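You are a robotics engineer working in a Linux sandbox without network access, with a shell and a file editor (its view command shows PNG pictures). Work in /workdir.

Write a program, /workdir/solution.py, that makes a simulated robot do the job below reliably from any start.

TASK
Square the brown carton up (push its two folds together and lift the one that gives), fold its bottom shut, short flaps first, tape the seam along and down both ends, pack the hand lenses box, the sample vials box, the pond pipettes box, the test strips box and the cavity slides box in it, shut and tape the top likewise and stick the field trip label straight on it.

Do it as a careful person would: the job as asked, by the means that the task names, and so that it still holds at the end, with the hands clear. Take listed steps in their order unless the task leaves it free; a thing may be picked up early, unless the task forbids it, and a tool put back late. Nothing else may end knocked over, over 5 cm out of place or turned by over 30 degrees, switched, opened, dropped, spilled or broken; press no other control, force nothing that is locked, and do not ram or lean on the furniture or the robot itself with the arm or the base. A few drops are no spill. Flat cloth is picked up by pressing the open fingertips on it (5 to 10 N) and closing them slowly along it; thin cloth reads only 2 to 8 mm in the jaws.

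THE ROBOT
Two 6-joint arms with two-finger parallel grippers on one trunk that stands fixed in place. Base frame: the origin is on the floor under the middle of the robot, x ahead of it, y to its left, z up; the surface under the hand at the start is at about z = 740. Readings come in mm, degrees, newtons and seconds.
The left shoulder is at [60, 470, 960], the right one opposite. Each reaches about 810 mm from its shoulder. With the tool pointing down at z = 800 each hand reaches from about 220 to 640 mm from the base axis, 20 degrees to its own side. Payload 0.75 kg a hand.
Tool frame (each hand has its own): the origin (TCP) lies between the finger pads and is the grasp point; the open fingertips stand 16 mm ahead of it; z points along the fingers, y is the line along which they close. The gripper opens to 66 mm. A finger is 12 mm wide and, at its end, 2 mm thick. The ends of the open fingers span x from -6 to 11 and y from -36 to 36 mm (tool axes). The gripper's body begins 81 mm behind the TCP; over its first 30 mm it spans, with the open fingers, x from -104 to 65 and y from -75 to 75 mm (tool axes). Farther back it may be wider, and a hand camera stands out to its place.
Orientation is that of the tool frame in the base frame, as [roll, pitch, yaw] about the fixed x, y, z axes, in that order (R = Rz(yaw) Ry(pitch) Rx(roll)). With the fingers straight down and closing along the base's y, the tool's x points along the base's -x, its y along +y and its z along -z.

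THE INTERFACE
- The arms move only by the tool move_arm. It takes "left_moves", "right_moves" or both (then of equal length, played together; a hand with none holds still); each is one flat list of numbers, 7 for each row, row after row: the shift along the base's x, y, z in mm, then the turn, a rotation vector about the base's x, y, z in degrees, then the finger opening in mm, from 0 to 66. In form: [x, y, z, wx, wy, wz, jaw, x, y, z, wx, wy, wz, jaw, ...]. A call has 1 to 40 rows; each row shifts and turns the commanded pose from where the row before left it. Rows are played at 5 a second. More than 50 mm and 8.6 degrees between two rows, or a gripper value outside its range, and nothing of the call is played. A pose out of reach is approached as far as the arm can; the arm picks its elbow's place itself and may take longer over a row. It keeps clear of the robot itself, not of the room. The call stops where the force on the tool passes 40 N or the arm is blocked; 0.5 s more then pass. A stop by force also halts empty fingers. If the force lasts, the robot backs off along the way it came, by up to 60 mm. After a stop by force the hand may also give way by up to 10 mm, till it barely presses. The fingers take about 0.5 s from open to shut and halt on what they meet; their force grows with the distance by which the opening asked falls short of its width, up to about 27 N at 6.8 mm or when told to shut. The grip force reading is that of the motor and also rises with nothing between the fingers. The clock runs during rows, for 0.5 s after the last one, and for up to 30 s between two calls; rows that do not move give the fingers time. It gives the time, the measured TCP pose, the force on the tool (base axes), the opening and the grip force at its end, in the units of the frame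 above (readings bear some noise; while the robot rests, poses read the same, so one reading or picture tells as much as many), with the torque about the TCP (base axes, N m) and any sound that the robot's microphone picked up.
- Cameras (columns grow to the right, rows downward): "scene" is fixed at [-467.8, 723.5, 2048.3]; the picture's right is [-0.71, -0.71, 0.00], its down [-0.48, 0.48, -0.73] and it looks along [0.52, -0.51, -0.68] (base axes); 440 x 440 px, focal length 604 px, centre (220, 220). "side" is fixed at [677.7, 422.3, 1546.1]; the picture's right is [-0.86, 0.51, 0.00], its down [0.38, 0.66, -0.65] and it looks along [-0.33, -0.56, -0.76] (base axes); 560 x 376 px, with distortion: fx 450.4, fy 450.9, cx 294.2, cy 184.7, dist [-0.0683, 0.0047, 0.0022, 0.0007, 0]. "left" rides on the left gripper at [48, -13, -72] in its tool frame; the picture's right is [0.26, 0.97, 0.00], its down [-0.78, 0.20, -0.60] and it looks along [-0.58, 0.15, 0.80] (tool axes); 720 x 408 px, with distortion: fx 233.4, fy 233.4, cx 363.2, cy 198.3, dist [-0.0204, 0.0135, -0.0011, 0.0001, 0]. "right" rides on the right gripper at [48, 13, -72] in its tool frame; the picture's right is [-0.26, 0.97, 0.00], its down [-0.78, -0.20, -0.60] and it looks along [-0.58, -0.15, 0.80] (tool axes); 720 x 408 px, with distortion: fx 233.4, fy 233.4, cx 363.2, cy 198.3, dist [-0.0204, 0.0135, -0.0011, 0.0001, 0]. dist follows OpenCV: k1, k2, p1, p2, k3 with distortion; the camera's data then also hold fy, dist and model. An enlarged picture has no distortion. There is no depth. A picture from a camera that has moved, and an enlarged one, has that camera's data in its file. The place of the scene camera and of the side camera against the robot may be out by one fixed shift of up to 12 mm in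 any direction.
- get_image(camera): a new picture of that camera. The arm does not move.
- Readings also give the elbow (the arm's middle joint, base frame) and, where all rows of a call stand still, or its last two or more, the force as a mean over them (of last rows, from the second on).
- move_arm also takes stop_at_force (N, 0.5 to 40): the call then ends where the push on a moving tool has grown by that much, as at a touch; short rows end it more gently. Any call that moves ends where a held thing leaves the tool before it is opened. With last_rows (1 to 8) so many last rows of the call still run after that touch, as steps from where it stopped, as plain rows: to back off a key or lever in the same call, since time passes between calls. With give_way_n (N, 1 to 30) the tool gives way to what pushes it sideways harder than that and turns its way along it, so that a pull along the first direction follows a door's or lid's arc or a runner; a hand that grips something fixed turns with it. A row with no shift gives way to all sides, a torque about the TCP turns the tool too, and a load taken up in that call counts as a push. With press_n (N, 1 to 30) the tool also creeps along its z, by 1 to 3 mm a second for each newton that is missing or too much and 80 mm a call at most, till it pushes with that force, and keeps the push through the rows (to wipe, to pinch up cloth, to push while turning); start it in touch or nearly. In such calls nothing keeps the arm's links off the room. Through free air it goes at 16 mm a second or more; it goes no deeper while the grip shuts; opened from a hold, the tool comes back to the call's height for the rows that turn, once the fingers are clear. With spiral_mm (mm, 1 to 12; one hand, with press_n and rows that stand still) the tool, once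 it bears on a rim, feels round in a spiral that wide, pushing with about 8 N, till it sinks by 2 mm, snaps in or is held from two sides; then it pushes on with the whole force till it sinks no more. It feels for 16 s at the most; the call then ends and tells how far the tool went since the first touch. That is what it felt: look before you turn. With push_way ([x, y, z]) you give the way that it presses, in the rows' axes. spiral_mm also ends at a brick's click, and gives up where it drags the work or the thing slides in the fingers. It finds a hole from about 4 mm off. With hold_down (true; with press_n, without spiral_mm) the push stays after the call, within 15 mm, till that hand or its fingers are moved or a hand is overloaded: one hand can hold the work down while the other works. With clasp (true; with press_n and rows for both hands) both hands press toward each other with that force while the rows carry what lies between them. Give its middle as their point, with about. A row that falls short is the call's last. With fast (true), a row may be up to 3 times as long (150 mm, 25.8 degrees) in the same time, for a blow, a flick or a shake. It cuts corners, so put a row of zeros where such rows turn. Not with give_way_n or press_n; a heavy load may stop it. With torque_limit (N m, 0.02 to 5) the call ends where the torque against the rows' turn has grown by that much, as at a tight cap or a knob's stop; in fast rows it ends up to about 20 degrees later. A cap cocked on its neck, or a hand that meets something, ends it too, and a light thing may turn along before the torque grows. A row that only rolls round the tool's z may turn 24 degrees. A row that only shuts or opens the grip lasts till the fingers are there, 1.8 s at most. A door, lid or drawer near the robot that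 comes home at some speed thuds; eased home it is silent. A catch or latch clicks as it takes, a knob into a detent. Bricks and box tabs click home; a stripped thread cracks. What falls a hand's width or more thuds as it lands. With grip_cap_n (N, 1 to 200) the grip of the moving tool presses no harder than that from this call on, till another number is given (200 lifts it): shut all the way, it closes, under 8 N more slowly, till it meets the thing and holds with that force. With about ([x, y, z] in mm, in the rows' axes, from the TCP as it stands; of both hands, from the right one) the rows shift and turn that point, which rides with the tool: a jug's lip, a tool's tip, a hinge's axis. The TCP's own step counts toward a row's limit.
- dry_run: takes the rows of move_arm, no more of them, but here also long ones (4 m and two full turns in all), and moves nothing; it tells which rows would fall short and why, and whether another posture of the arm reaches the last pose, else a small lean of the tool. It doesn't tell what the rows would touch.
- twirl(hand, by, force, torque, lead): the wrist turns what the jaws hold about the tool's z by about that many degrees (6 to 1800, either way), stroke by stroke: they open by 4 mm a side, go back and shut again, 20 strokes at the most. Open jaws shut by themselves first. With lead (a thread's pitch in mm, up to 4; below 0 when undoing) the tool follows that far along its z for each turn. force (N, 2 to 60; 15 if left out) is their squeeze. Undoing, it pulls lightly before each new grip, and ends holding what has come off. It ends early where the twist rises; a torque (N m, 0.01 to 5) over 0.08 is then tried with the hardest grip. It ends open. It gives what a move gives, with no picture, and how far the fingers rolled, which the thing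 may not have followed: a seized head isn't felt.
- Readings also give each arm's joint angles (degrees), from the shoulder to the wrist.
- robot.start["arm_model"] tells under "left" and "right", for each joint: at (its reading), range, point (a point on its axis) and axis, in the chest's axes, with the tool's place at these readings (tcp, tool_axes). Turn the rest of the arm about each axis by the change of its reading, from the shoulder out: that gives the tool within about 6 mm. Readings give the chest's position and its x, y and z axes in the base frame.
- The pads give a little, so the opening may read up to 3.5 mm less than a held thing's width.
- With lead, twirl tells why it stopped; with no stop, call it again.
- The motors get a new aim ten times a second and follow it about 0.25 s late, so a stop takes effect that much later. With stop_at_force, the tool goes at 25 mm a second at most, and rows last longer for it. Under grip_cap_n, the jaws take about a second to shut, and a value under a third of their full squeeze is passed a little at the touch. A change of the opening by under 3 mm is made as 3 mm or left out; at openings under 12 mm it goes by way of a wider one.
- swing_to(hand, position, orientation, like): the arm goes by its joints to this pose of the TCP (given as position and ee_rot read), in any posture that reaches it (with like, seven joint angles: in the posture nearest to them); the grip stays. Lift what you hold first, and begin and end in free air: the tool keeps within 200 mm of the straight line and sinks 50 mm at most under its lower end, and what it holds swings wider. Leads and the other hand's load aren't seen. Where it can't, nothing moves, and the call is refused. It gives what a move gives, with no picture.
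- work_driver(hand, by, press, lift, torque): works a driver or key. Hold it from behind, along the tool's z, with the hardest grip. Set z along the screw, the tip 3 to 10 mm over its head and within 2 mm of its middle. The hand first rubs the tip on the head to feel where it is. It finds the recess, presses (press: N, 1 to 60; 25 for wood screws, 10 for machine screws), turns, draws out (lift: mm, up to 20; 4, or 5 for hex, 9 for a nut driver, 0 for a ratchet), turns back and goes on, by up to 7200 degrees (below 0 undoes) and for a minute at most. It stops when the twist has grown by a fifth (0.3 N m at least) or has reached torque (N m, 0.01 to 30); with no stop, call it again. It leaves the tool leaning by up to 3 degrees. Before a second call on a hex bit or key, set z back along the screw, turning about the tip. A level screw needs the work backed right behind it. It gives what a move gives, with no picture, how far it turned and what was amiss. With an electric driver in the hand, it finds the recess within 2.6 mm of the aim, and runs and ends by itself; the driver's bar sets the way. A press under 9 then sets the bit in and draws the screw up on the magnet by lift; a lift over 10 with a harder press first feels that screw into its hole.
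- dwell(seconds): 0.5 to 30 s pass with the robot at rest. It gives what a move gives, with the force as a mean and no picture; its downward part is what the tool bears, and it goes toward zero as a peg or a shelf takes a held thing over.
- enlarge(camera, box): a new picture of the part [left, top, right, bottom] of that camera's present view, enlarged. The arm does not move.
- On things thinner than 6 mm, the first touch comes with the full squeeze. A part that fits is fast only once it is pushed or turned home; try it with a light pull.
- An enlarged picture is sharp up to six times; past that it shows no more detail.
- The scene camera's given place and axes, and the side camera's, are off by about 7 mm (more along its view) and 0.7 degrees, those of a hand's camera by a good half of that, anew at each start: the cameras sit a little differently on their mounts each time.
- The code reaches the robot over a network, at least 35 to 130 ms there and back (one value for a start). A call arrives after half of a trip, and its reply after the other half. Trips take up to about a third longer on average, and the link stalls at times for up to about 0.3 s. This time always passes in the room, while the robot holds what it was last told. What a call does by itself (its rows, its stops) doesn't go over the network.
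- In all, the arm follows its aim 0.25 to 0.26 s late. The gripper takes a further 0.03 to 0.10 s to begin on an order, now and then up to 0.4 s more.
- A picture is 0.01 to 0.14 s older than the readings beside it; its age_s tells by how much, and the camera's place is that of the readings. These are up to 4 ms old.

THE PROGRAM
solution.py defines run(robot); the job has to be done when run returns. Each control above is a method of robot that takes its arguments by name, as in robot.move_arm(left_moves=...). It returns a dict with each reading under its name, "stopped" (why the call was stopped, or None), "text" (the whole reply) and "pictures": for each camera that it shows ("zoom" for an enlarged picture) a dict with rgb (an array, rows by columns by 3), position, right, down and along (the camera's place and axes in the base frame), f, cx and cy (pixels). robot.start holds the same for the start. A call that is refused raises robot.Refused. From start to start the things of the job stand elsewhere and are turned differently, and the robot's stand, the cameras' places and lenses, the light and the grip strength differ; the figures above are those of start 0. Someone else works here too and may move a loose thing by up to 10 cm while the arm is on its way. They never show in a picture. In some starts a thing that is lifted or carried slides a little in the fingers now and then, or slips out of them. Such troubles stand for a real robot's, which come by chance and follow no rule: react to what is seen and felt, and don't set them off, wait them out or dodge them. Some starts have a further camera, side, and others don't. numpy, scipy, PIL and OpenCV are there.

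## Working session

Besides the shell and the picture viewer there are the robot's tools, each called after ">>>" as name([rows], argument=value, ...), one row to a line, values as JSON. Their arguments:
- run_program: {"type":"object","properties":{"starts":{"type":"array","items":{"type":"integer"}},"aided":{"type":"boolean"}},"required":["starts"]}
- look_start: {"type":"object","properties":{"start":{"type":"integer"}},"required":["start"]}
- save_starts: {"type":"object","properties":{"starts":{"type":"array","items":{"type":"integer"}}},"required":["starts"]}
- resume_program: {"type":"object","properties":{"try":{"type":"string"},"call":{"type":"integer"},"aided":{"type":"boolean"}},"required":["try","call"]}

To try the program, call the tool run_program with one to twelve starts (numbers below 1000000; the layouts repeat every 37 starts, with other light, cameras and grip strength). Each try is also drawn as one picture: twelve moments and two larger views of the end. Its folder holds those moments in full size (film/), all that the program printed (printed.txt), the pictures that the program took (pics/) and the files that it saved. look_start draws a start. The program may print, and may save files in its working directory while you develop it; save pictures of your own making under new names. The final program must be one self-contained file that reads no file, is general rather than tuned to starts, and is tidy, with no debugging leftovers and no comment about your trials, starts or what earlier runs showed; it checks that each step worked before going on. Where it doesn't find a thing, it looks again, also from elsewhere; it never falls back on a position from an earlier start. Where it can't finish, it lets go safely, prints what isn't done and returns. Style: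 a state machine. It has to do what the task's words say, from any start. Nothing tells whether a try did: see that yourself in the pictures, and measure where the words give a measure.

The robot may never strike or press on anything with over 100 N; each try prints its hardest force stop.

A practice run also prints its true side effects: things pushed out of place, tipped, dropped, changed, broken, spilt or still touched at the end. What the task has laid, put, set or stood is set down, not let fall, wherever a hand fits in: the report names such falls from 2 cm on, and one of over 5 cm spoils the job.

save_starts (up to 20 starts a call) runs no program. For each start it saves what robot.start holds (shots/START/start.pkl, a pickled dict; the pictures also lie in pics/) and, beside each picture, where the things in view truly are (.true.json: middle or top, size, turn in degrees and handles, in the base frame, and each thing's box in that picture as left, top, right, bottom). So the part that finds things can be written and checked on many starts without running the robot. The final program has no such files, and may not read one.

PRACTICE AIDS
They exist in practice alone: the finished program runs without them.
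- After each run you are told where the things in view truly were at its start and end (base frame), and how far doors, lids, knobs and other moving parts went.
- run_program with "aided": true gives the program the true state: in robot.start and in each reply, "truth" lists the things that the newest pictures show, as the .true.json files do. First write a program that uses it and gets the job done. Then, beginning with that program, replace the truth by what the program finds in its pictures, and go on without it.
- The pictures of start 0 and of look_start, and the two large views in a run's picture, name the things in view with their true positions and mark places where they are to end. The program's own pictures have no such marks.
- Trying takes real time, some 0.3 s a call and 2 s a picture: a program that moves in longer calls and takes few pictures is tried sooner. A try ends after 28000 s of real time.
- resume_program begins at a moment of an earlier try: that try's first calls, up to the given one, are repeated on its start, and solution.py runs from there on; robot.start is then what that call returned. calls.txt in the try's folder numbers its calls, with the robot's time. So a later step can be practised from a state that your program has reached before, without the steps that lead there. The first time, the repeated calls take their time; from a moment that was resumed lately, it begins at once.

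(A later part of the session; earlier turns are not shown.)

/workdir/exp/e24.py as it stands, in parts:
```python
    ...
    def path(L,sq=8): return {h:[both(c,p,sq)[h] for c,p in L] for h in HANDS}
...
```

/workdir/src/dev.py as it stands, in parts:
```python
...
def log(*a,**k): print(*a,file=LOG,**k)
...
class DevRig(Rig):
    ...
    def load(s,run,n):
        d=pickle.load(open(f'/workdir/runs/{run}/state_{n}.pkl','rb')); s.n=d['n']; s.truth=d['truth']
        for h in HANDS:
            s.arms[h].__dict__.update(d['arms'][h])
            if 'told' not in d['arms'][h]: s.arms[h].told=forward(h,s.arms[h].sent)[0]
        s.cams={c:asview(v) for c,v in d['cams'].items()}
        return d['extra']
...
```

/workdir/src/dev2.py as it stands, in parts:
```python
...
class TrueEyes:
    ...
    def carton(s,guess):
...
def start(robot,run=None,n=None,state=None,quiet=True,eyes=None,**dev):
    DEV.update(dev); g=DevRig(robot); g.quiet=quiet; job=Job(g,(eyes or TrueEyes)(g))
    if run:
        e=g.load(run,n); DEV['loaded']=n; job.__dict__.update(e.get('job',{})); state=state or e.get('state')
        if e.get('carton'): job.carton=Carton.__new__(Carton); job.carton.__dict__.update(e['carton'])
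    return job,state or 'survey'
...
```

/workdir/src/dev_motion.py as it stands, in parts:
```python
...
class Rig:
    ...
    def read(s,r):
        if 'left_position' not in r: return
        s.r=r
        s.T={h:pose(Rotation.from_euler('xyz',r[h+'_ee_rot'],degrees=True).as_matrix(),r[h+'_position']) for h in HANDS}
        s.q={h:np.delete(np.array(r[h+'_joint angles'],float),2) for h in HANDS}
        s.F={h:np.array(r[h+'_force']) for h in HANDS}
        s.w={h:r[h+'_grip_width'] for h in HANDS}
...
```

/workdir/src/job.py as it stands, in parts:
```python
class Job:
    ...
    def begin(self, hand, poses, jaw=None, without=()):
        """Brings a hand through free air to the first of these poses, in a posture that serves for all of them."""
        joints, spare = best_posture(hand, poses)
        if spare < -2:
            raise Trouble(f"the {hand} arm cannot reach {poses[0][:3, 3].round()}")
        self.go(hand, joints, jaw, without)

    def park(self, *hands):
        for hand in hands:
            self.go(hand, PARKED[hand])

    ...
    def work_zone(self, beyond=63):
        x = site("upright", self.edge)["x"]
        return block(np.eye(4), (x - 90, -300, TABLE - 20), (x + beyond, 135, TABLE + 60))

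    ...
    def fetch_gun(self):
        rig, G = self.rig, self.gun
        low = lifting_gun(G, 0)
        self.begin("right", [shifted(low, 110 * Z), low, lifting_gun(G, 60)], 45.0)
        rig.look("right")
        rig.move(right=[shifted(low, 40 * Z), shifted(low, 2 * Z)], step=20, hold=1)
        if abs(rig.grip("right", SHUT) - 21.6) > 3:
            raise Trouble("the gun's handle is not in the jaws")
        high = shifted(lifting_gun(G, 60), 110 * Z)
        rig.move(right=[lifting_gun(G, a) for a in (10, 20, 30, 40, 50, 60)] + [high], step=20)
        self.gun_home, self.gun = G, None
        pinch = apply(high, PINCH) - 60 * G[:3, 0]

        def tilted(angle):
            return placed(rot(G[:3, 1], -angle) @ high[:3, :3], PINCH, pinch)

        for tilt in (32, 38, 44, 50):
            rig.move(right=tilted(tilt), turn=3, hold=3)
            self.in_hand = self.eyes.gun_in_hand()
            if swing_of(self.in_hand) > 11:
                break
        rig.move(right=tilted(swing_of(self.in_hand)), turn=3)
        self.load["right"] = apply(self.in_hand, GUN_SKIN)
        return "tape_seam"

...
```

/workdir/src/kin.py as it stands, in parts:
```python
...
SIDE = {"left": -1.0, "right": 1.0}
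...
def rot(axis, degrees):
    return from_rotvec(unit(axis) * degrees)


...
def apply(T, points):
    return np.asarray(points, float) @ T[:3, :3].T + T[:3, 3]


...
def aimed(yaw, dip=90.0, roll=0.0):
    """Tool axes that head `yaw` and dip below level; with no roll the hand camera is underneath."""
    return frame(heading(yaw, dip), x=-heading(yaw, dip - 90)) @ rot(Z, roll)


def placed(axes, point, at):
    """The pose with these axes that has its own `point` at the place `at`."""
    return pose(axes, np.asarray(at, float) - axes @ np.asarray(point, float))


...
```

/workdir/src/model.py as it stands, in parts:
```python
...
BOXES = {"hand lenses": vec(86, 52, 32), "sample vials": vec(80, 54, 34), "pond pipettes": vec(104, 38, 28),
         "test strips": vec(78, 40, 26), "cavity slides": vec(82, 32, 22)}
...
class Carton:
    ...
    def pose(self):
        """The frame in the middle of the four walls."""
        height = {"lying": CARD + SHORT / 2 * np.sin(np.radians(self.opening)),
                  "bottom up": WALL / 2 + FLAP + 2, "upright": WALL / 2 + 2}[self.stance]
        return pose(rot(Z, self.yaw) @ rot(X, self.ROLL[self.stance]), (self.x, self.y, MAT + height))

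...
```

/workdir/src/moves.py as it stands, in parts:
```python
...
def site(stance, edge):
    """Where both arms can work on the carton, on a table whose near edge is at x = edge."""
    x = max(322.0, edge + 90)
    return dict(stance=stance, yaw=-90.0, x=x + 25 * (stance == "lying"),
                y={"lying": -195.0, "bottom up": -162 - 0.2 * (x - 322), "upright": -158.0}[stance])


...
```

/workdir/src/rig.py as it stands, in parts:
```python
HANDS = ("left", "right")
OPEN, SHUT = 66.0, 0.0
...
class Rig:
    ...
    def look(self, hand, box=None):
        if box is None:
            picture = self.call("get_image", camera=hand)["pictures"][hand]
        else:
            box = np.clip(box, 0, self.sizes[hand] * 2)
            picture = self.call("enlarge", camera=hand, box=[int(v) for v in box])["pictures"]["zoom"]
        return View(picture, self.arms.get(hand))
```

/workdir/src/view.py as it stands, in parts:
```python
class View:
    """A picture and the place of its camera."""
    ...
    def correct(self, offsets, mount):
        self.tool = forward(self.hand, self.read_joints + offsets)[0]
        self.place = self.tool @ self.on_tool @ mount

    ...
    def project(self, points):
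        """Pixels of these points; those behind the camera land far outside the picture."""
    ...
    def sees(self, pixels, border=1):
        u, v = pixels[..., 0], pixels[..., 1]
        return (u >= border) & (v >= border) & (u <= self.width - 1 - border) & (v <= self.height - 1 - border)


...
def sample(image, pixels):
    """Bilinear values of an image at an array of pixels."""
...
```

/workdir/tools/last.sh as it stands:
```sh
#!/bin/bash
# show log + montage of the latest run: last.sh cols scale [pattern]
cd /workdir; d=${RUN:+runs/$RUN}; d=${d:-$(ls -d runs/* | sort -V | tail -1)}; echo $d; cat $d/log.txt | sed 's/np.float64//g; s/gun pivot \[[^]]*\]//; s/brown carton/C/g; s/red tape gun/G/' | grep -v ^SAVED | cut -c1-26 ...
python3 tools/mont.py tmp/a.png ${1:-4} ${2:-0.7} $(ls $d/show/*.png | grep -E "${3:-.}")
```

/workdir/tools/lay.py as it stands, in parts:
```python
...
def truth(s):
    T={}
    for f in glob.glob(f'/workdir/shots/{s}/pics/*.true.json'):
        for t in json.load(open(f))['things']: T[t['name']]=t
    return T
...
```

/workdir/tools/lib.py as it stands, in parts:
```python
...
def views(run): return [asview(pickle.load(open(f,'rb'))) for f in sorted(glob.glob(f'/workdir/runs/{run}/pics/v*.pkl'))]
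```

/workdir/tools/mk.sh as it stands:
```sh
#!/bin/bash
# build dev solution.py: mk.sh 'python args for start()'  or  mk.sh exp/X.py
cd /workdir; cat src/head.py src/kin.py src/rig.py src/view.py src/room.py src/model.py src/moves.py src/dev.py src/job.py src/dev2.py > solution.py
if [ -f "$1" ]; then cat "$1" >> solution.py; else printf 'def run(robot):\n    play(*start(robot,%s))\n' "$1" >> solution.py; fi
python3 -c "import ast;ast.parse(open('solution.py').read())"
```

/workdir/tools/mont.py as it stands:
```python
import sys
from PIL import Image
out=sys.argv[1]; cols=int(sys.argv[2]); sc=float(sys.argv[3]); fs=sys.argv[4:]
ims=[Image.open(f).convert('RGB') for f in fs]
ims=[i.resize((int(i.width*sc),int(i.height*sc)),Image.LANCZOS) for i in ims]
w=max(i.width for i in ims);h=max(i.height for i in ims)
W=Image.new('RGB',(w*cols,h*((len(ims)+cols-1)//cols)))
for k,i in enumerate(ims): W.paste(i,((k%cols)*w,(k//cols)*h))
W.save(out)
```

View /workdir/tmp/a.png

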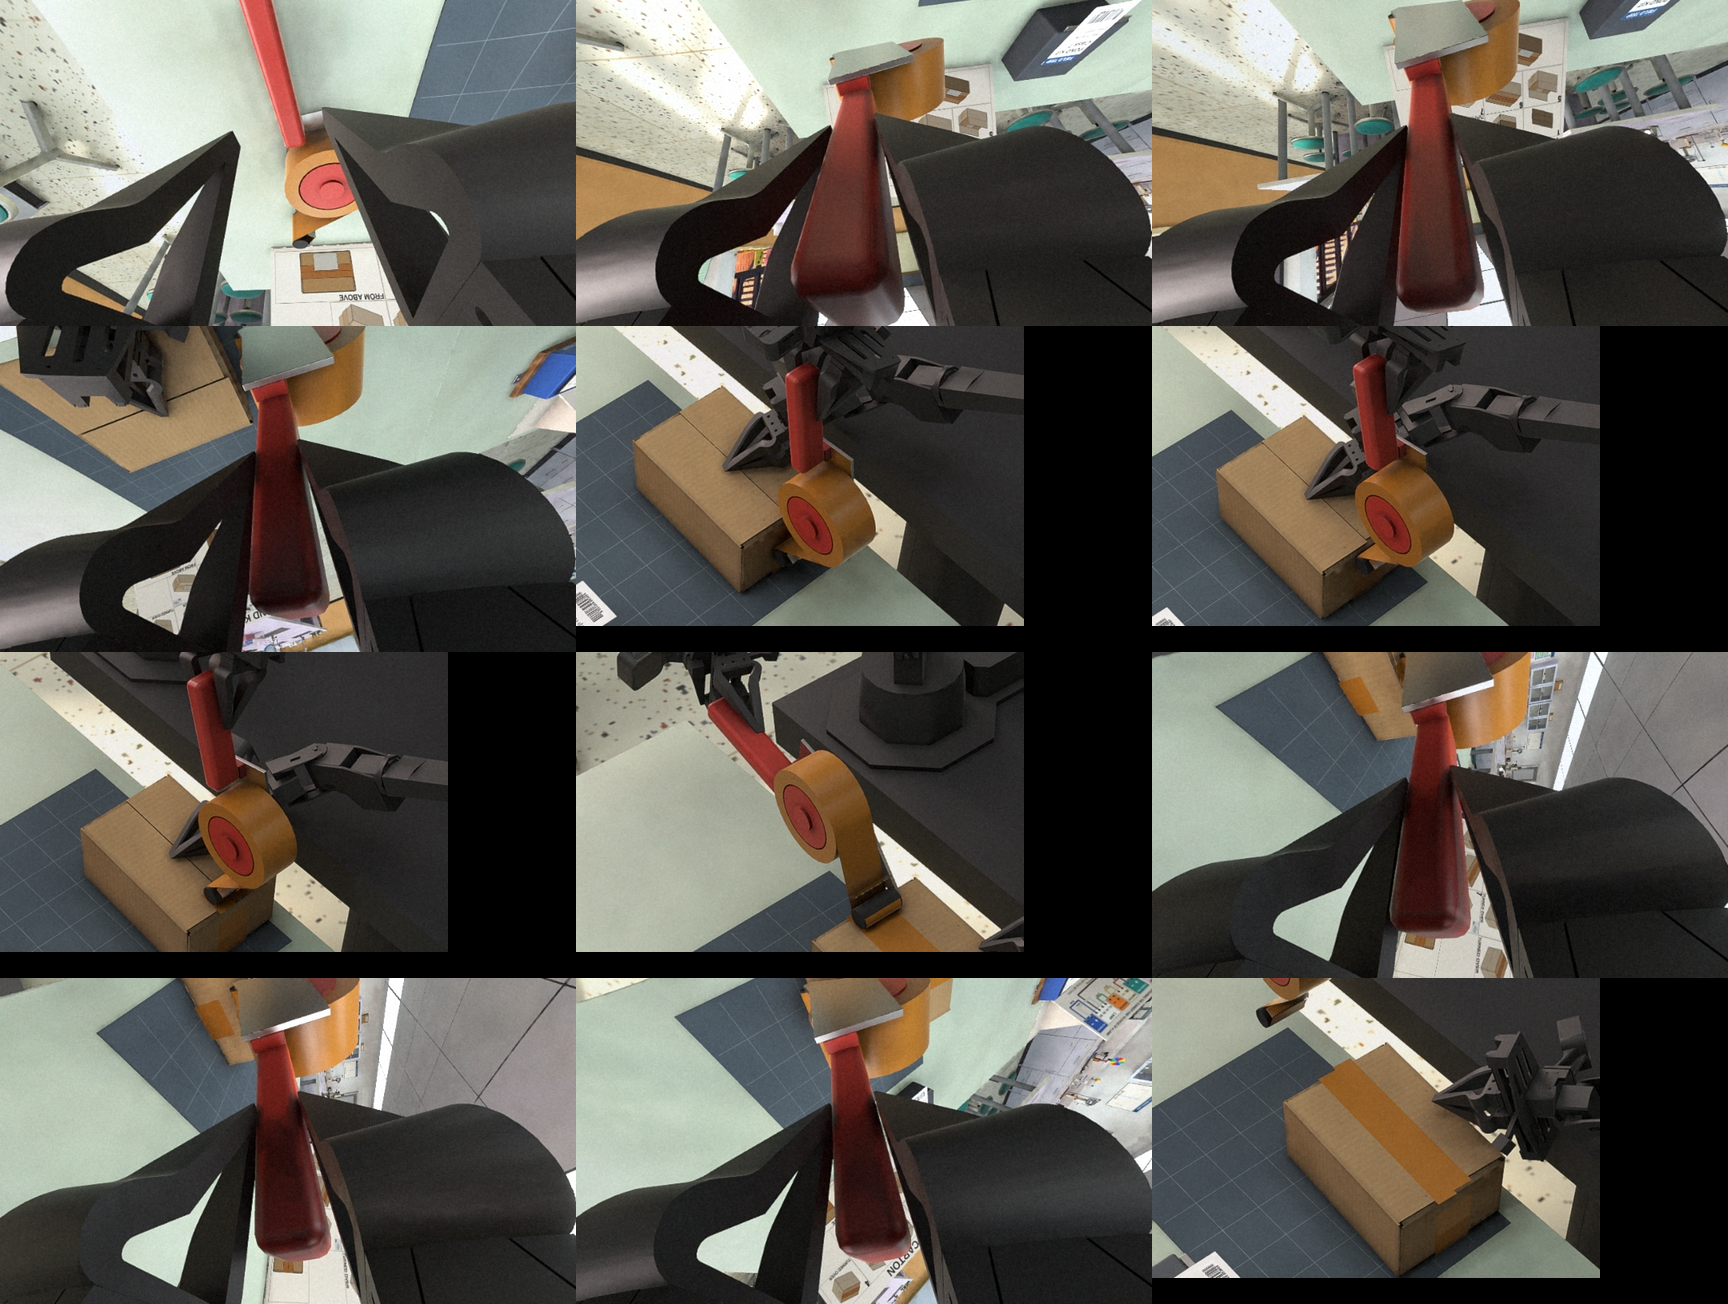

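```bash
cd /workdir; cat > exp/g1.py <<'E'
def run(robot):
    job,_=start(robot,'087_start8',501); g=job.rig
    job.park('left'); job.carton=job.eyes.carton(job.carton); B=job.carton.rim
    for h in HANDS:
        s=SIDE[h]
        job.begin(h,[B@pose(rot(Z,90-90*s))@placed(aimed(180,48),(48,13*s,-72),(260,0,50))],OPEN)
        v=g.look(h); u,w=v.project(apply(B,(109*s,0,-30))); log(u,w)
        g.look(h,[u-150,w-85,u+150,w+85])
E
tools/mk.sh exp/g1.py
```

```text
(no output)
```

>>> resume_program(try="087_start8", call=501, aided=true)

```text
start 8: the program ran to its end; ended at 840 s after 9 calls; force stops 0; side effects: none; picture: runs/088_start8/film.png
truly, at the start (base frame, mm): brown carton middle [390.0, -133.0, 743.0], turned -90.0 degrees; hand lenses box middle [283.0, 62.0, 756.0], turned -134.0 degrees; brown carton inside top [350.0, -133.0, 815.0], turned -90.0 degrees; sample vials box middle [438.0, 75.0, 757.0], turned 179.0 degrees; pond pipettes box middle [421.0, 240.0, 754.0], turned -88.0 degrees; test strips box middle [286.0, 250.0, 753.0], turned -109.0 degrees; cavity slides box middle [590.0, 115.0, 751.0], turned 120.0 degrees; field trip label middle [598.0, -108.0, 815.0], turned -90.0 degrees; brown carton back wall middle [390.0, -273.0, 752.0], turned to 178.0 degrees (shut 90.0, open 0.0); brown carton back top flap middle [471.0, -273.0, 752.0], turned to 0.0 degrees (shut 90.0, open 0.0); brown carton front top flap middle [471.0, -133.0, 743.0], turned to 0.0 degrees (shut 90.0, open 0.0); brown carton left wall middle [390.0, -98.0, 750.0], turned to 2.0 degrees (shut 90.0, open 0.0); brown carton back bottom flap middle [309.0, -273.0, 752.0], turned to 0.0 degrees (shut 90.0, open 0.0); brown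 carton left top flap middle [467.0, -98.0, 750.0], turned to 0.0 degrees (shut 90.0, open 0.0); brown carton front bottom flap middle [309.0, -133.0, 743.0], turned to 0.0 degrees (shut 90.0, open 0.0); brown carton left bottom flap middle [313.0, -98.0, 750.0], turned to 0.0 degrees (shut 90.0, open 0.0)
truly, at the end (base frame, mm): brown carton middle [385.0, -136.0, 789.0], turned -94.0 degrees; field trip label middle [598.0, -108.0, 815.0], turned -90.0 degrees; brown carton right wall middle [306.0, -240.0, 789.0], turned to 87.8 degrees (shut 90.0, open 0.0); brown carton left wall middle [321.0, -27.0, 789.0], turned to 87.8 degrees (shut 90.0, open 0.0); brown carton right top flap middle [307.0, -204.0, 831.0], turned to 89.7 degrees (shut 90.0, open 0.0); brown carton left top flap middle [320.0, -62.0, 831.0], turned to 89.7 degrees (shut 90.0, open 0.0); brown carton right bottom flap middle [307.0, -204.0, 747.0], turned to 89.7 degrees (shut 90.0, open 0.0); brown carton left bottom flap middle [320.0, -62.0, 747.0], turned to 89.7 degrees (shut 90.0, open 0.0); brown carton front top flap middle [350.0, -133.0, 835.0], turned to 89.9 degrees (shut 90.0, open 0.0); brown carton back top flap middle [277.0, -133.0, 835.0], turned to 89.8 degrees (shut 90.0, open 0.0); brown carton back wall middle [242.0, -131.0, 789.0], turned to 92.2 degrees (shut 90.0, open 0.0); brown carton back bottom flap middle [277.0, -133.0, 743.0], turned to 90.0 degrees (shut 90.0, open 0.0); red tape gun middle [452.0, -518.0, 769.0], turned 10.0 degrees; label feeder middle [631.0, -108.0, 777.0], turned -90.0 degrees
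truly, parts that move: brown carton back wall turns from 90 (shut) to 0 (open) degrees: 178 at the start, 92.1 to 178 on the way, 92.2 at the end; brown carton back top flap turns from 90 (shut) to 0 (open) degrees: 0 at the start, 0 to 90.3 on the way, 89.8 at the end; brown carton front top flap turns from 90 (shut) to 0 (open) degrees: 0 at the start, 0 to 89.9 on the way, 89.9 at the end; brown carton left wall turns from 90 (shut) to 0 (open) degrees: 2 at the start, 2 to 87.9 on the way, 87.8 at the end; brown carton back bottom flap turns from 90 (shut) to 0 (open) degrees: 0 at the start, 0 to 90 on the way, 90 at the end; brown carton left top flap turns from 90 (shut) to 0 (open) degrees: 0 at the start, 0 to 90 on the way, 89.7 at the end; brown carton front bottom flap turns from 90 (shut) to 0 (open) degrees: 0 at the start, 0 to 90 on the way, 90 at the end; brown carton left bottom flap turns from 90 (shut) to 0 (open) degrees: 0 at the start, 0 to 89.7 on the way, 89.7 at the end
```

```bash
cd /workdir; tools/last.sh 2 1.0 'left|right' | cut -c1-200
```

```text
runs/088_start8
   TRUTH {'C': ([385.0, -136.0, 789.0], -94.0, 90), 'G': ([452.0, -518.0, 769.0], 10.0, 0)} Bt=90 Bw=92 Ft=90 Rt=90 Rw=88
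   CARTON upright [ 313.5 -133.1  -94.1] open 87.8 res [0.6 0.8 0.9] dz 0.7
340.1708404574233 121.95062427975142
378.797362520011 125.67750131177985
```

View /workdir/tmp/a.png

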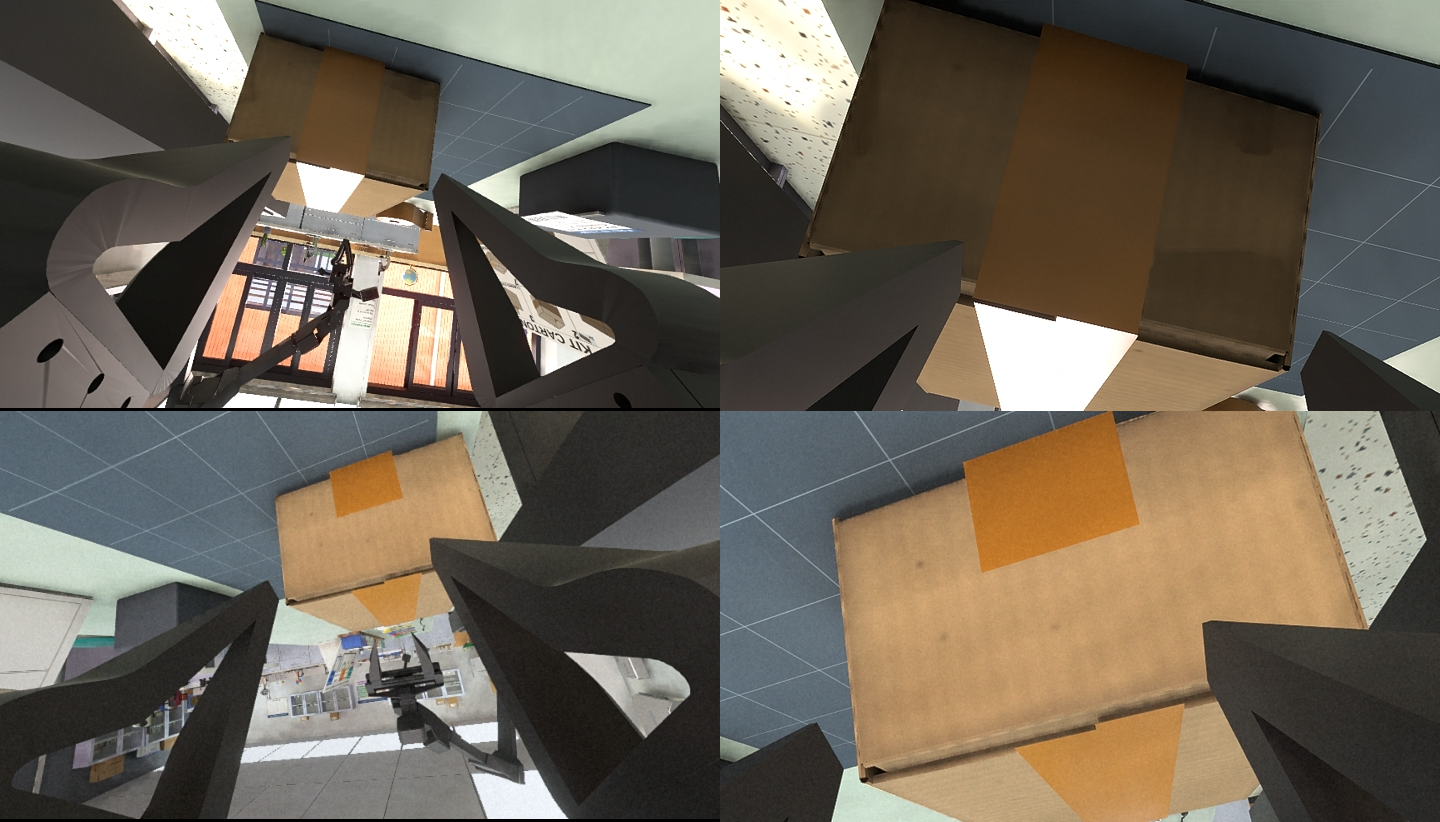

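```bash
cd /workdir
python3 - <<'E'
def sub(f,a,b,n=1):
    s=open(f).read(); assert a in s,(f,a); open(f,'w').write(s.replace(a,b,n))
sub('src/moves.py','x = max(322.0, edge + 90)','x = max(352.0 if stance == "upright" else 322.0, edge + 90)')
sub('src/job.py','''        rig.look("right")
''','')
sub('src/job.py','x = site("upright", self.edge)["x"]','x = site("bottom up", self.edge)["x"]')
E
python3 tools/fake.py 8 | grep -B1 -E "^== " | tail -22 | cut -c1-200 | sed 's/.*    {/{/'; tools/mk.sh "'085_start8',214,stop='tape_seam',peek=0"
```

```text
== pack_boxes
--
{'left': array([26., 18.]), 'right': array([ 8., 20.])} t510
== pack_boxes
--
{'left': array([ 4., 22.]), 'right': array([ 4., 11.])} t563
== pack_boxes
{'left': array([ 46., 285.]), 'right': array([ 46., 200.])} t566
== fold_short_flaps
--
{'left': array([24., 87.]), 'right': array([37., 98.])} t589
== fold_long_flaps
--
{'left': array([ 7., 38.]), 'right': array([27., 11.])} t631
== fetch_gun
{'left': array([ 99, 999]), 'right': array([27., 49.])} t655
== tape_seam
--
{'left': array([ 7., 16.]), 'right': array([27
== put_gun_back
{'left': array([ 99, 999]), 'right': array([27., 94.])} t708
== stick_label
```

>>> resume_program(try="085_start8", call=214, aided=true)

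```text
start 8: the program ran to its end; ended at 762 s after 226 calls; force stops 0; side effects: pond box front top is still touched; pond gun is still touched; pond box back is still touched; pond box back top is still touched; picture: runs/089_start8/film.png
truly, at the start (base frame, mm): brown carton middle [390.0, -133.0, 743.0], turned -90.0 degrees; hand lenses box middle [283.0, 62.0, 756.0], turned -134.0 degrees; brown carton inside top [350.0, -133.0, 815.0], turned -90.0 degrees; sample vials box middle [438.0, 75.0, 757.0], turned 179.0 degrees; pond pipettes box middle [421.0, 240.0, 754.0], turned -88.0 degrees; test strips box middle [286.0, 250.0, 753.0], turned -109.0 degrees; cavity slides box middle [590.0, 115.0, 751.0], turned 120.0 degrees; field trip label middle [598.0, -108.0, 815.0], turned -90.0 degrees; brown carton back wall middle [390.0, -273.0, 752.0], turned to 178.0 degrees (shut 90.0, open 0.0); brown carton back top flap middle [471.0, -273.0, 752.0], turned to 0.0 degrees (shut 90.0, open 0.0); brown carton front top flap middle [471.0, -133.0, 743.0], turned to 0.0 degrees (shut 90.0, open 0.0); brown carton left wall middle [390.0, -98.0, 750.0], turned to 2.0 degrees (shut 90.0, open 0.0); brown carton back bottom flap middle [309.0, -273.0, 752.0], turned to 0.0 degrees (shut 90.0, open 0.0); brown carton left top flap middle [467.0, -98.0, 750.0], turned to 0.0 degrees (shut 90.0, open 0.0); brown carton front bottom flap middle [309.0, -133.0, 743.0], turned to 0.0 degrees (shut 90.0, open 0.0); brown carton left bottom flap middle [313.0, -98.0, 750.0], turned to 0.0 degrees (shut 90.0, open 0.0)
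truly, at the end (base frame, mm): brown carton middle [415.0, -153.0, 789.0], turned -94.0 degrees; hand lenses box middle [346.0, -111.0, 764.0], turned -4.0 degrees; sample vials box middle [341.0, -182.0, 765.0], turned -3.0 degrees; pond pipettes box middle [338.0, -148.0, 796.0], turned 175.0 degrees; test strips box middle [330.0, -97.0, 794.0], turned 177.0 degrees; cavity slides box middle [325.0, -203.0, 794.0], turned -3.0 degrees; field trip label middle [598.0, -108.0, 815.0], turned -90.0 degrees; brown carton front top flap middle [380.0, -151.0, 835.0], turned to 89.2 degrees (shut 90.0, open 0.0); brown carton back top flap middle [307.0, -151.0, 834.0], turned to 90.1 degrees (shut 90.0, open 0.0); brown carton left top flap middle [349.0, -80.0, 831.0], turned to 89.8 degrees (shut 90.0, open 0.0); brown carton back wall middle [272.0, -149.0, 789.0], turned to 92.2 degrees (shut 90.0, open 0.0); brown carton front bottom flap middle [380.0, -151.0, 743.0], turned to 90.0 degrees (shut 90.0, open 0.0); brown carton back bottom flap middle [307.0, -151.0, 743.0], turned to 90.0 degrees (shut 90.0, open 0.0); brown carton left wall middle [350.0, -44.0, 789.0], turned to 87.8 degrees (shut 90.0, open 0.0); brown carton left bottom flap middle [349.0, -80.0, 747.0], turned to 89.7 degrees (shut 90.0, open 0.0); brown carton right wall middle [337.0, -258.0, 789.0], turned to 87.8 degrees (shut 90.0, open 0.0)
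truly, parts that move: brown carton back wall turns from 90 (shut) to 0 (open) degrees: 178 at the start, 92.1 to 178 on the way, 92.2 at the end; brown carton back top flap turns from 90 (shut) to 0 (open) degrees: 0 at the start, -67.4 to 90.9 on the way, 90.1 at the end; brown carton front top flap turns from 90 (shut) to 0 (open) degrees: 0 at the start, -99 to 89.2 on the way, 89.2 at the end; brown carton left wall turns from 90 (shut) to 0 (open) degrees: 2 at the start, 2 to 87.9 on the way, 87.8 at the end; brown carton back bottom flap turns from 90 (shut) to 0 (open) degrees: 0 at the start, 0 to 90.3 on the way, 90 at the end; brown carton left top flap turns from 90 (shut) to 0 (open) degrees: 0 at the start, -58.1 to 109.3 on the way, 89.8 at the end; brown carton front bottom flap turns from 90 (shut) to 0 (open) degrees: 0 at the start, 0 to 90.3 on the way, 90 at the end; brown carton left bottom flap turns from 90 (shut) to 0 (open) degrees: 0 at the start, 0 to 89.9 on the way, 89.7 at the end
```

```bash
cd /workdir; tools/last.sh 2 1.0 | grep -v TRUTH | cut -c1-200
```

```text
runs/089_start8
== turn_upright 214 t0
   CARTON bottom up [ 331.6 -157.2  -85.9] open 87.9 res [0.7 0.9 1. ] dz -0.5
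   CARTON upright [ 343.  -156.   -91.2] open 87.9 res [0.3 1.  1. ] dz 0.6
== splay_flaps 229 t0
   CARTON upright [ 342.8 -148.7  -90.9] open 87.9 res [0.5 1.3 1.3] dz 0.7
   CARTON upright [ 341.1 -145.6  -91.1] open 87.9 res [1.1 0.4 1.3] dz 0.6
== pack_boxes 243 t0
   put hand lenses [-1.3  1.6 -3.1]
   put hand lenses [-0.5 -1.1 -1.8]
   CARTON upright [ 341.  -145.6  -91.2] open 87.9 res [1.  0.5 1.1] dz 0.4
== pack_boxes 271 t0
   put sample vials [-1.   1.  -1.9]
   put sample vials [-0.1 -1.6 -2.4]
   CARTON upright [ 341.  -145.4  -91.1] open 87.9 res [1.  0.5 1.3] dz 0.6
== pack_boxes 299 t0
   put pond pipettes [ 0.   1.2 -2.5]
   put pond pipettes [-0.4 -2.1 -3. ]
   CARTON upright [ 341.  -145.5  -91.1] open 87.9 res [1.  0.5 1.3] dz 0.6
== pack_boxes 328 t0
   put test strips [-0.   0.7 -1.8]
   put test strips [-0.1 -0.4 -2. ]
   CARTON upright [ 341.2 -145.6  -91.1] open 87.9 res [0.8 0.4 1.3] dz 0.6
== pack_boxes 356 t0
   put cavity slides [-1.6  0.9 -2.4]
   put cavity slides [-0.6 -1.9 -1.4]
   CARTON upright [ 341.2 -145.4  -91.1] open 87.9 res [0.8 0.4 1.3] dz 0.6
== pack_boxes 384 t0
== fold_short_flaps 386 t667
   CARTON upright [ 341.1 -145.9  -91.1] open 87.9 res [1.1 1.3 0.7] dz 0.3
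tip [ -2.   31.3 -33.8]
   CARTON upright [ 341.2 -145.6  -91. ] open 87.9 res [1.2 1.2 0.6] dz 0.3
   CARTON upright [ 341.2 -145.8  -91. ] open 87.9 res [1.2 1.3 0.5] dz 0.2
== fold_long_flaps 402 t0
   CARTON upright [ 345.6 -147.4  -92.5] open 87.9 res [0.7 0.5 1. ] dz 0.5
   pinch right 2.5
   CARTON upright [ 343.2 -150.9  -93.6] open 87.9 res [1.2 0.9 1. ] dz 0.5
== fetch_gun 423 t0
gun unseen
gun unseen
gun unseen
gun unseen
== tape_seam 440 t762
```

```bash
cd /workdir; cat tools/lib.py; ls shots/0 shots/0/pics; cat > tmp/col.py <<'E'
import sys; sys.path.insert(0,'tools')
from lib import *
from lay import truth
import pickle,collections
np.set_printoptions(precision=2,suppress=True,linewidth=200)
D=collections.defaultdict(list)
for s in range(37):
    st=pickle.load(open(f'shots/{s}/start.pkl','rb')); T=truth(s)
    for cam in ('scene','side'):
        if cam not in st['pictures']: continue
        v=View(st['pictures'][cam]); im=v.rgb.astype('f')
        P={}
        for k,t in T.items():
            if k.endswith(' box') and not k.startswith('goal'):
                n=k[:-4]; sz=BOXES[n]; g=np.array([(a,b,.5) for a in np.linspace(-.3,.3,9) for b in np.linspace(-.3,.3,7)])*sz
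                P[n]=apply(pose(rot(Z,t['yaw']),t['centre']),g)
        if 'brown carton' in T:
            t=T['brown carton']; P['carton']=apply(pose(rot(Z,t['yaw']),t['centre']),[(a,b,8) for a in range(-60,200,20) for b in range(-80,81,20)])
        P['table']=np.array([(x,y,740.) for x in range(500,700,20) for y in range(380,480,20)])
        for n,p in P.items():
            px=v.project(p); ok=v.sees(px)
            if ok.sum()<10: continue
            c=sample(im,px[ok]); L=np.log(c+8); sat=L.max(1)-L.min(1)
            c=np.median(c[sat>=np.percentile(sat,60)] if n!='table' else c,0); L=np.log(c+8)
            D[n].append([L[0]-L[1],L[1]-L[2],c.max()])
for n,d in D.items(): print(n,len(d),*np.percentile(d,[3,15,50,85,97],axis=0).T)
E
python3 tmp/col.py
```

```text
import os,glob
_c=os.getcwd(); os.chdir('/tmp')
for _f in ['head','kin','rig','view','dev']: exec(compile(open(f'/workdir/src/{_f}.py').read(),f'/workdir/src/{_f}.py','exec'))
os.chdir(_c)
def views(run): return [asview(pickle.load(open(f,'rb'))) for f in sorted(glob.glob(f'/workdir/runs/{run}/pics/v*.pkl'))]
shots/0:
pics
start.pkl

shots/0/pics:
000_left.json
000_left.png
000_left.true.json
000_right.json
000_right.png
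000_right.true.json
000_scene.json
000_scene.png
000_scene.true.json
000_side.json
000_side.png
000_side.true.jsonTraceback (most recent call last):
  File "/workdir/tmp/col.py", line 15, in <module>
    n=k[:-4]; sz=BOXES[n]; g=np.array([(a,b,.5) for a in np.linspace(-.3,.3,9) for b in np.linspace(-.3,.3,7)])*sz
                 ^^^^^
NameError: name 'BOXES' is not defined
```

```bash
cd /workdir; python3 tools/mont.py tmp/a.png 4 1.0 shots/{1,5,12,16,22,25,28,33}/pics/*scene.png
```

```text
(no output)
```

View /workdir/tmp/a.png

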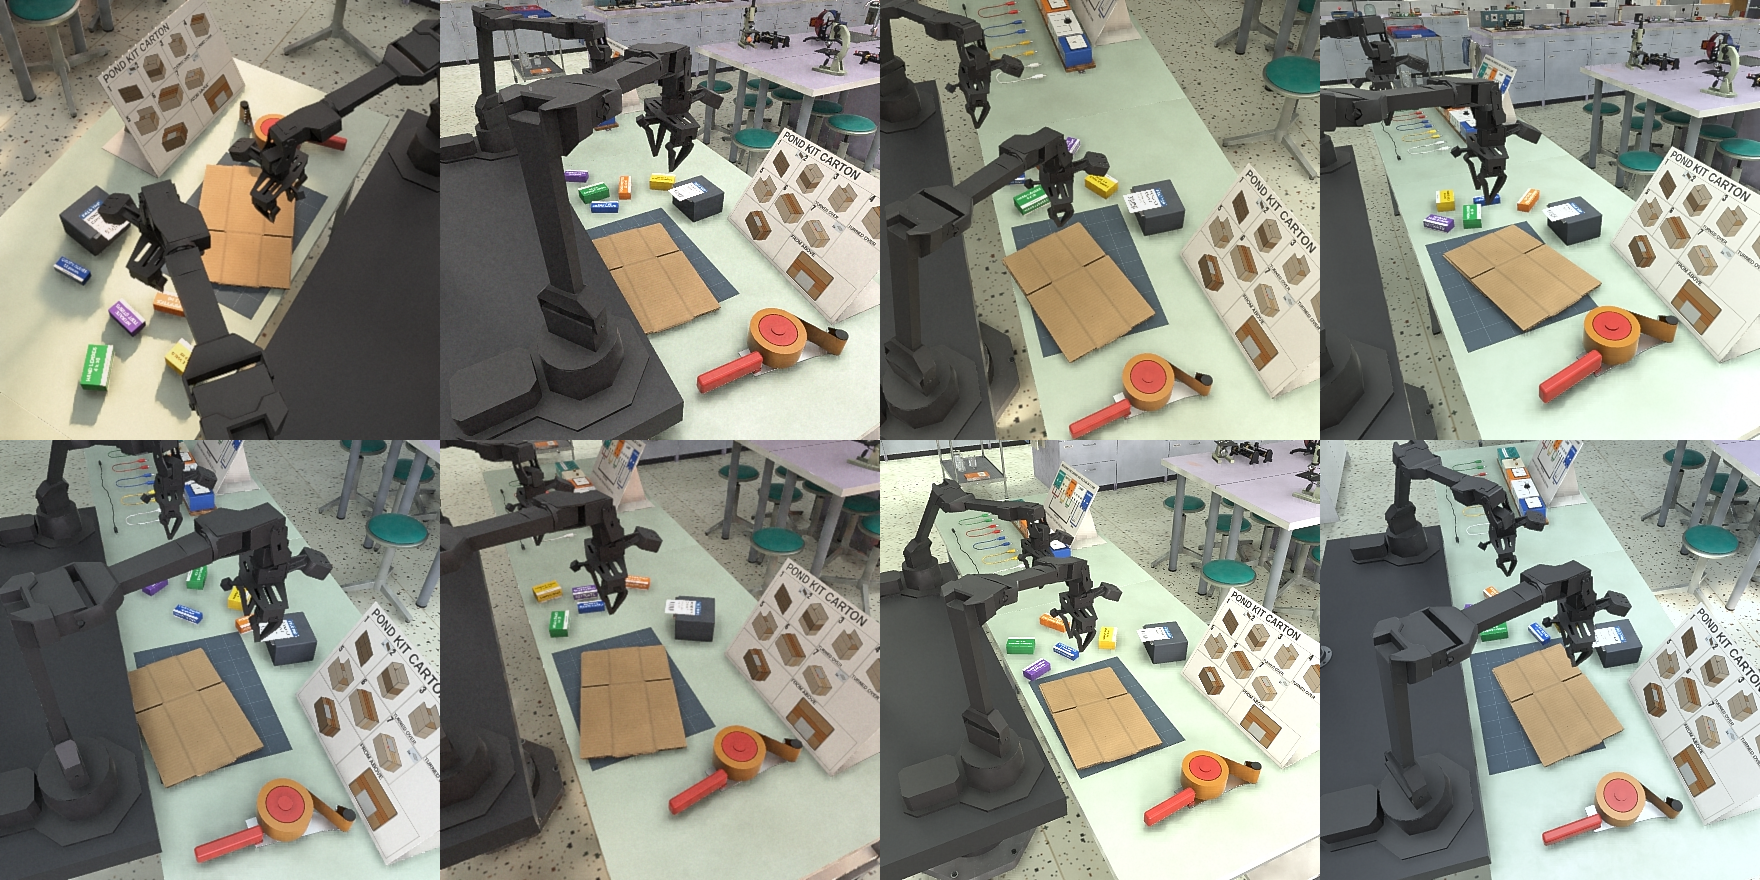

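```bash
cd /workdir; sed -i "s/'view','dev'\]/'view','room','model','moves','dev']/" tools/lib.py; python3 - <<'E'
s=open('/workdir/tmp/col.py').read()
s=s.replace("P['table']=np.array([(x,y,740.) for x in range(500,700,20) for y in range(380,480,20)])","P={'table':np.array([(x,y,740.) for x in range(280,700,20) for y in list(range(-680,-420,20))+list(range(100,400,20))]),**P}; ref=None")
s=s.replace("            D[n].append([L[0]-L[1],L[1]-L[2],c.max()])","""            r=np.array([L[0]-L[1],L[1]-L[2]])
            if n=='table':
                c=sample(im,px[ok]); c=c[(c.min(1)>90)&(c.max(1)<250)&(c.max(1)-c.min(1)<60)]; c=np.median(c,0); L=np.log(c+8); ref=np.array([L[0]-L[1],L[1]-L[2]]); D[n].append([*ref,c.max()])
            elif r@r>.03: D[n].append([*(r-ref+(-.07,.07)),c.max()]); D[n+' raw'].append([*r,c.max()])""")
open('/workdir/tmp/col.py','w').write(s)
E
python3 tmp/col.py; python3 - <<'E'
import pickle,numpy as np
for s in range(37):
    st=pickle.load(open(f'/workdir/shots/{s}/start.pkl','rb'))['pictures']
    print(s,*[f"{c}{np.round(st[c]['position'],-1).astype(int).tolist()} f{st[c]['f']:.0f}" for c in ('scene','side') if c in st],end=' | ' if s%2==0 else '\n')
E
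ls runs/082_start18/pics | head -30 | tr '\n' ' '
```

```text
table 74 [-0.1  -0.08 -0.05 -0.03  0.01] [0.05 0.07 0.09 0.13 0.16] [167.53 190.07 217.63 229.85 233.13]
hand lenses 69 [-0.95 -0.89 -0.74 -0.47 -0.32] [0.22 0.31 0.47 0.53 0.55] [111.33 147.29 175.95 196.8  212.46]
hand lenses raw 69 [-0.94 -0.87 -0.7  -0.45 -0.31] [0.26 0.32 0.49 0.57 0.61] [111.33 147.29 175.95 196.8  212.46]
sample vials 69 [-0.02  0.02  0.08  0.15  0.16] [0.24 0.52 0.93 1.34 1.66] [123.23 191.25 223.08 246.38 254.07]
sample vials raw 69 [0.01 0.04 0.08 0.16 0.19] [0.27 0.53 0.93 1.36 1.68] [123.23 191.25 223.08 246.38 254.07]
pond pipettes 66 [0.12 0.19 0.3  0.44 0.54] [0.18 0.25 0.42 0.65 0.8 ] [174.76 204.05 231.56 241.23 248.1 ]
pond pipettes raw 66 [0.15 0.2  0.32 0.46 0.58] [0.19 0.27 0.44 0.68 0.89] [174.76 204.05 231.56 241.23 248.1 ]
cavity slides 65 [-0.46 -0.39 -0.27 -0.17 -0.14] [-0.57 -0.51 -0.41 -0.28 -0.21] [104.34 144.31 194.   212.29 225.05]
cavity slides raw 65 [-0.46 -0.39 -0.24 -0.14 -0.1 ] [-0.55 -0.48 -0.39 -0.26 -0.21] [104.34 144.31 194.   212.29 225.05]
carton 72 [0.15 0.16 0.17 0.19 0.22] [0.28 0.28 0.3  0.31 0.34] [157.92 171.99 190.15 207.47 226.  ]
carton raw 72 [0.14 0.16 0.19 0.23 0.26] [0.26 0.28 0.32 0.36 0.41] [157.92 171.99 190.15 207.47 226.  ]
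test strips 67 [0.06 0.08 0.16 0.23 0.29] [-0.57 -0.51 -0.39 -0.27 -0.22] [118.29 151.97 181.94 210.87 221.82]
test strips raw 67 [0.06 0.1  0.18 0.25 0.36] [-0.54 -0.48 -0.35 -0.25 -0.2 ] [118.29 151.97 181.94 210.87 221.82]
0 scene[-470, 720, 2050] f604 side[680, 420, 1550] f450 | 1 scene[-10, 650, 1950] f604 side[240, -610, 1670] f380
2 scene[-10, -910, 1480] f359 side[1050, 120, 1480] f433 | 3 scene[-10, 290, 1660] f430 side[270, -980, 1590] f403
4 scene[230, -780, 1550] f416 side[740, 490, 1550] f451 | 5 scene[10, -850, 1400] f368 side[850, -70, 1680] f430
6 scene[90, -900, 1550] f359 side[1020, 130, 1580] f427 | 7 scene[170, -810, 1450] f456 side[-460, 550, 1650] f491
8 scene[110, -960, 1920] f502 side[910, 540, 1920] f491 | 9 scene[220, -900, 1400] f422 side[820, -730, 1420] f369
10 scene[-190, 370, 1580] f577 side[1080, -190, 1580] f431 | 11 scene[-420, 530, 2220] f604 side[10, -680, 1650] f433
12 scene[250, -1020, 1890] f565 side[970, -510, 1630] f336 | 13 scene[-240, 400, 1500] f558 side[310, -1000, 1500] f440
14 scene[240, -990, 1460] f396 side[-30, 370, 1640] f355 | 15 scene[300, -910, 1500] f416 side[-330, -1280, 2030] f491
16 scene[190, -950, 1380] f405 side[950, 470, 1380] f467 | 17 scene[1020, -40, 1550] f352 side[-460, -1000, 2070] f491
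18 scene[290, -850, 1650] f394 side[200, -1560, 1960] f491 | 19 scene[-210, 450, 1500] f505 side[-10, -830, 1500] f423
20 scene[180, -730, 1680] f382 side[-570, 540, 1620] f491 | 21 scene[180, 680, 1370] f502 side[210, -920, 1370] f473
22 scene[210, -900, 1590] f439 side[980, 300, 1400] f414 | 23 scene[-280, 430, 1480] f509 side[130, -680, 1670] f435
24 scene[80, -870, 1550] f363 side[500, 600, 1560] f408 | 25 scene[250, -980, 1510] f404 side[110, -1560, 1970] f491
26 scene[-220, -660, 1420] f322 side[-440, 670, 1610] f491 | 27 scene[-290, 350, 1380] f590 side[-40, -1300, 1550] f491
28 scene[-20, -1210, 1680] f487 side[-190, 340, 1480] f468 | 29 scene[-160, 300, 1540] f451 side[920, 130, 1610] f430
30 scene[0, -840, 1410] f344 side[630, 450, 1610] f399 | 31 scene[200, -700, 1700] f369 side[1000, -650, 1470] f354
32 scene[-140, -1300, 2070] f604 side[610, 520, 1630] f406 | 33 scene[230, -810, 1630] f383 side[970, -230, 1630] f442
34 scene[-270, 510, 1380] f547 side[-150, -1150, 1550] f491 | 35 scene[-220, 370, 1420] f544 side[50, -920, 1420] f438
36 scene[-110, -1020, 1910] f475 side[720, 480, 1460] f425 | 000_left.json 000_left.png 000_right.json 000_right.png 000_scene.json 000_scene.png 000_side.json 000_side.png 002_left.json 002_left.png 003_right.json 003_right.png 006_left.json 006_left.png 007_right.json 007_right.png 009_left.json 009_left.png 010_right.json 010_right.png 013_left.json 013_left.png 014_right.json 014_right.png 016_left.json 016_left.png 017_right.json 017_right.png 020_left.json 020_left.png 
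```

```bash
cd /workdir; cat > tmp/crop.py <<'E'
import sys; sys.path.insert(0,'tools')
from lib import *
from lay import truth
def cal(run):
    d=pickle.load(open(f'runs/{run}/state_36.pkl','rb')); V=[v for v in views(run) if v.n<=36 and v.hand]
    for v in V: v.correct(d['arms'][v.hand]['offsets'],d['arms'][v.hand]['mount'])
    return V,d
if __name__=='__main__':
  rows=[]
  for run in ('082_start18','082_start21'):
    V,d=cal(run); T=d['truth']; ims=[]
    for k in [n+' box' for n in BOXES]+['field trip label','red tape gun']:
        P=np.array(T[k]['centre']); c=[]
        for v in V:
            p=v.project(P)
            if v.sees(p,30) and sample(v.rgb,p[None])[0].max()>110: c.append((np.linalg.norm(P-v.eye),v,p))
        c.sort(key=lambda a:a[0]); col=[]
        for dist,v,p in c[:2]:
            r=(75 if 'box' in k else 100 if 'label' in k else 170)*v.f/dist
            col.append(cv2.resize(cv2.getRectSubPix(v.rgb,(int(2*r),int(2*r)),tuple(map(float,p))),(240,240),interpolation=cv2.INTER_CUBIC))
        while len(col)<2: col.append(np.zeros((240,240,3),'uint8'))
        ims.append(np.vstack(col))
    rows.append(np.hstack(ims))
  cv2.imwrite('tmp/a.png',np.vstack(rows)[...,::-1])
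E
python3 tmp/crop.py; python3 tools/mont.py tmp/b.png 2 1.0 runs/082_start18/show/{0038_left,0050_left,0242_left,0256_right}.png
```

```text
(no output)
```

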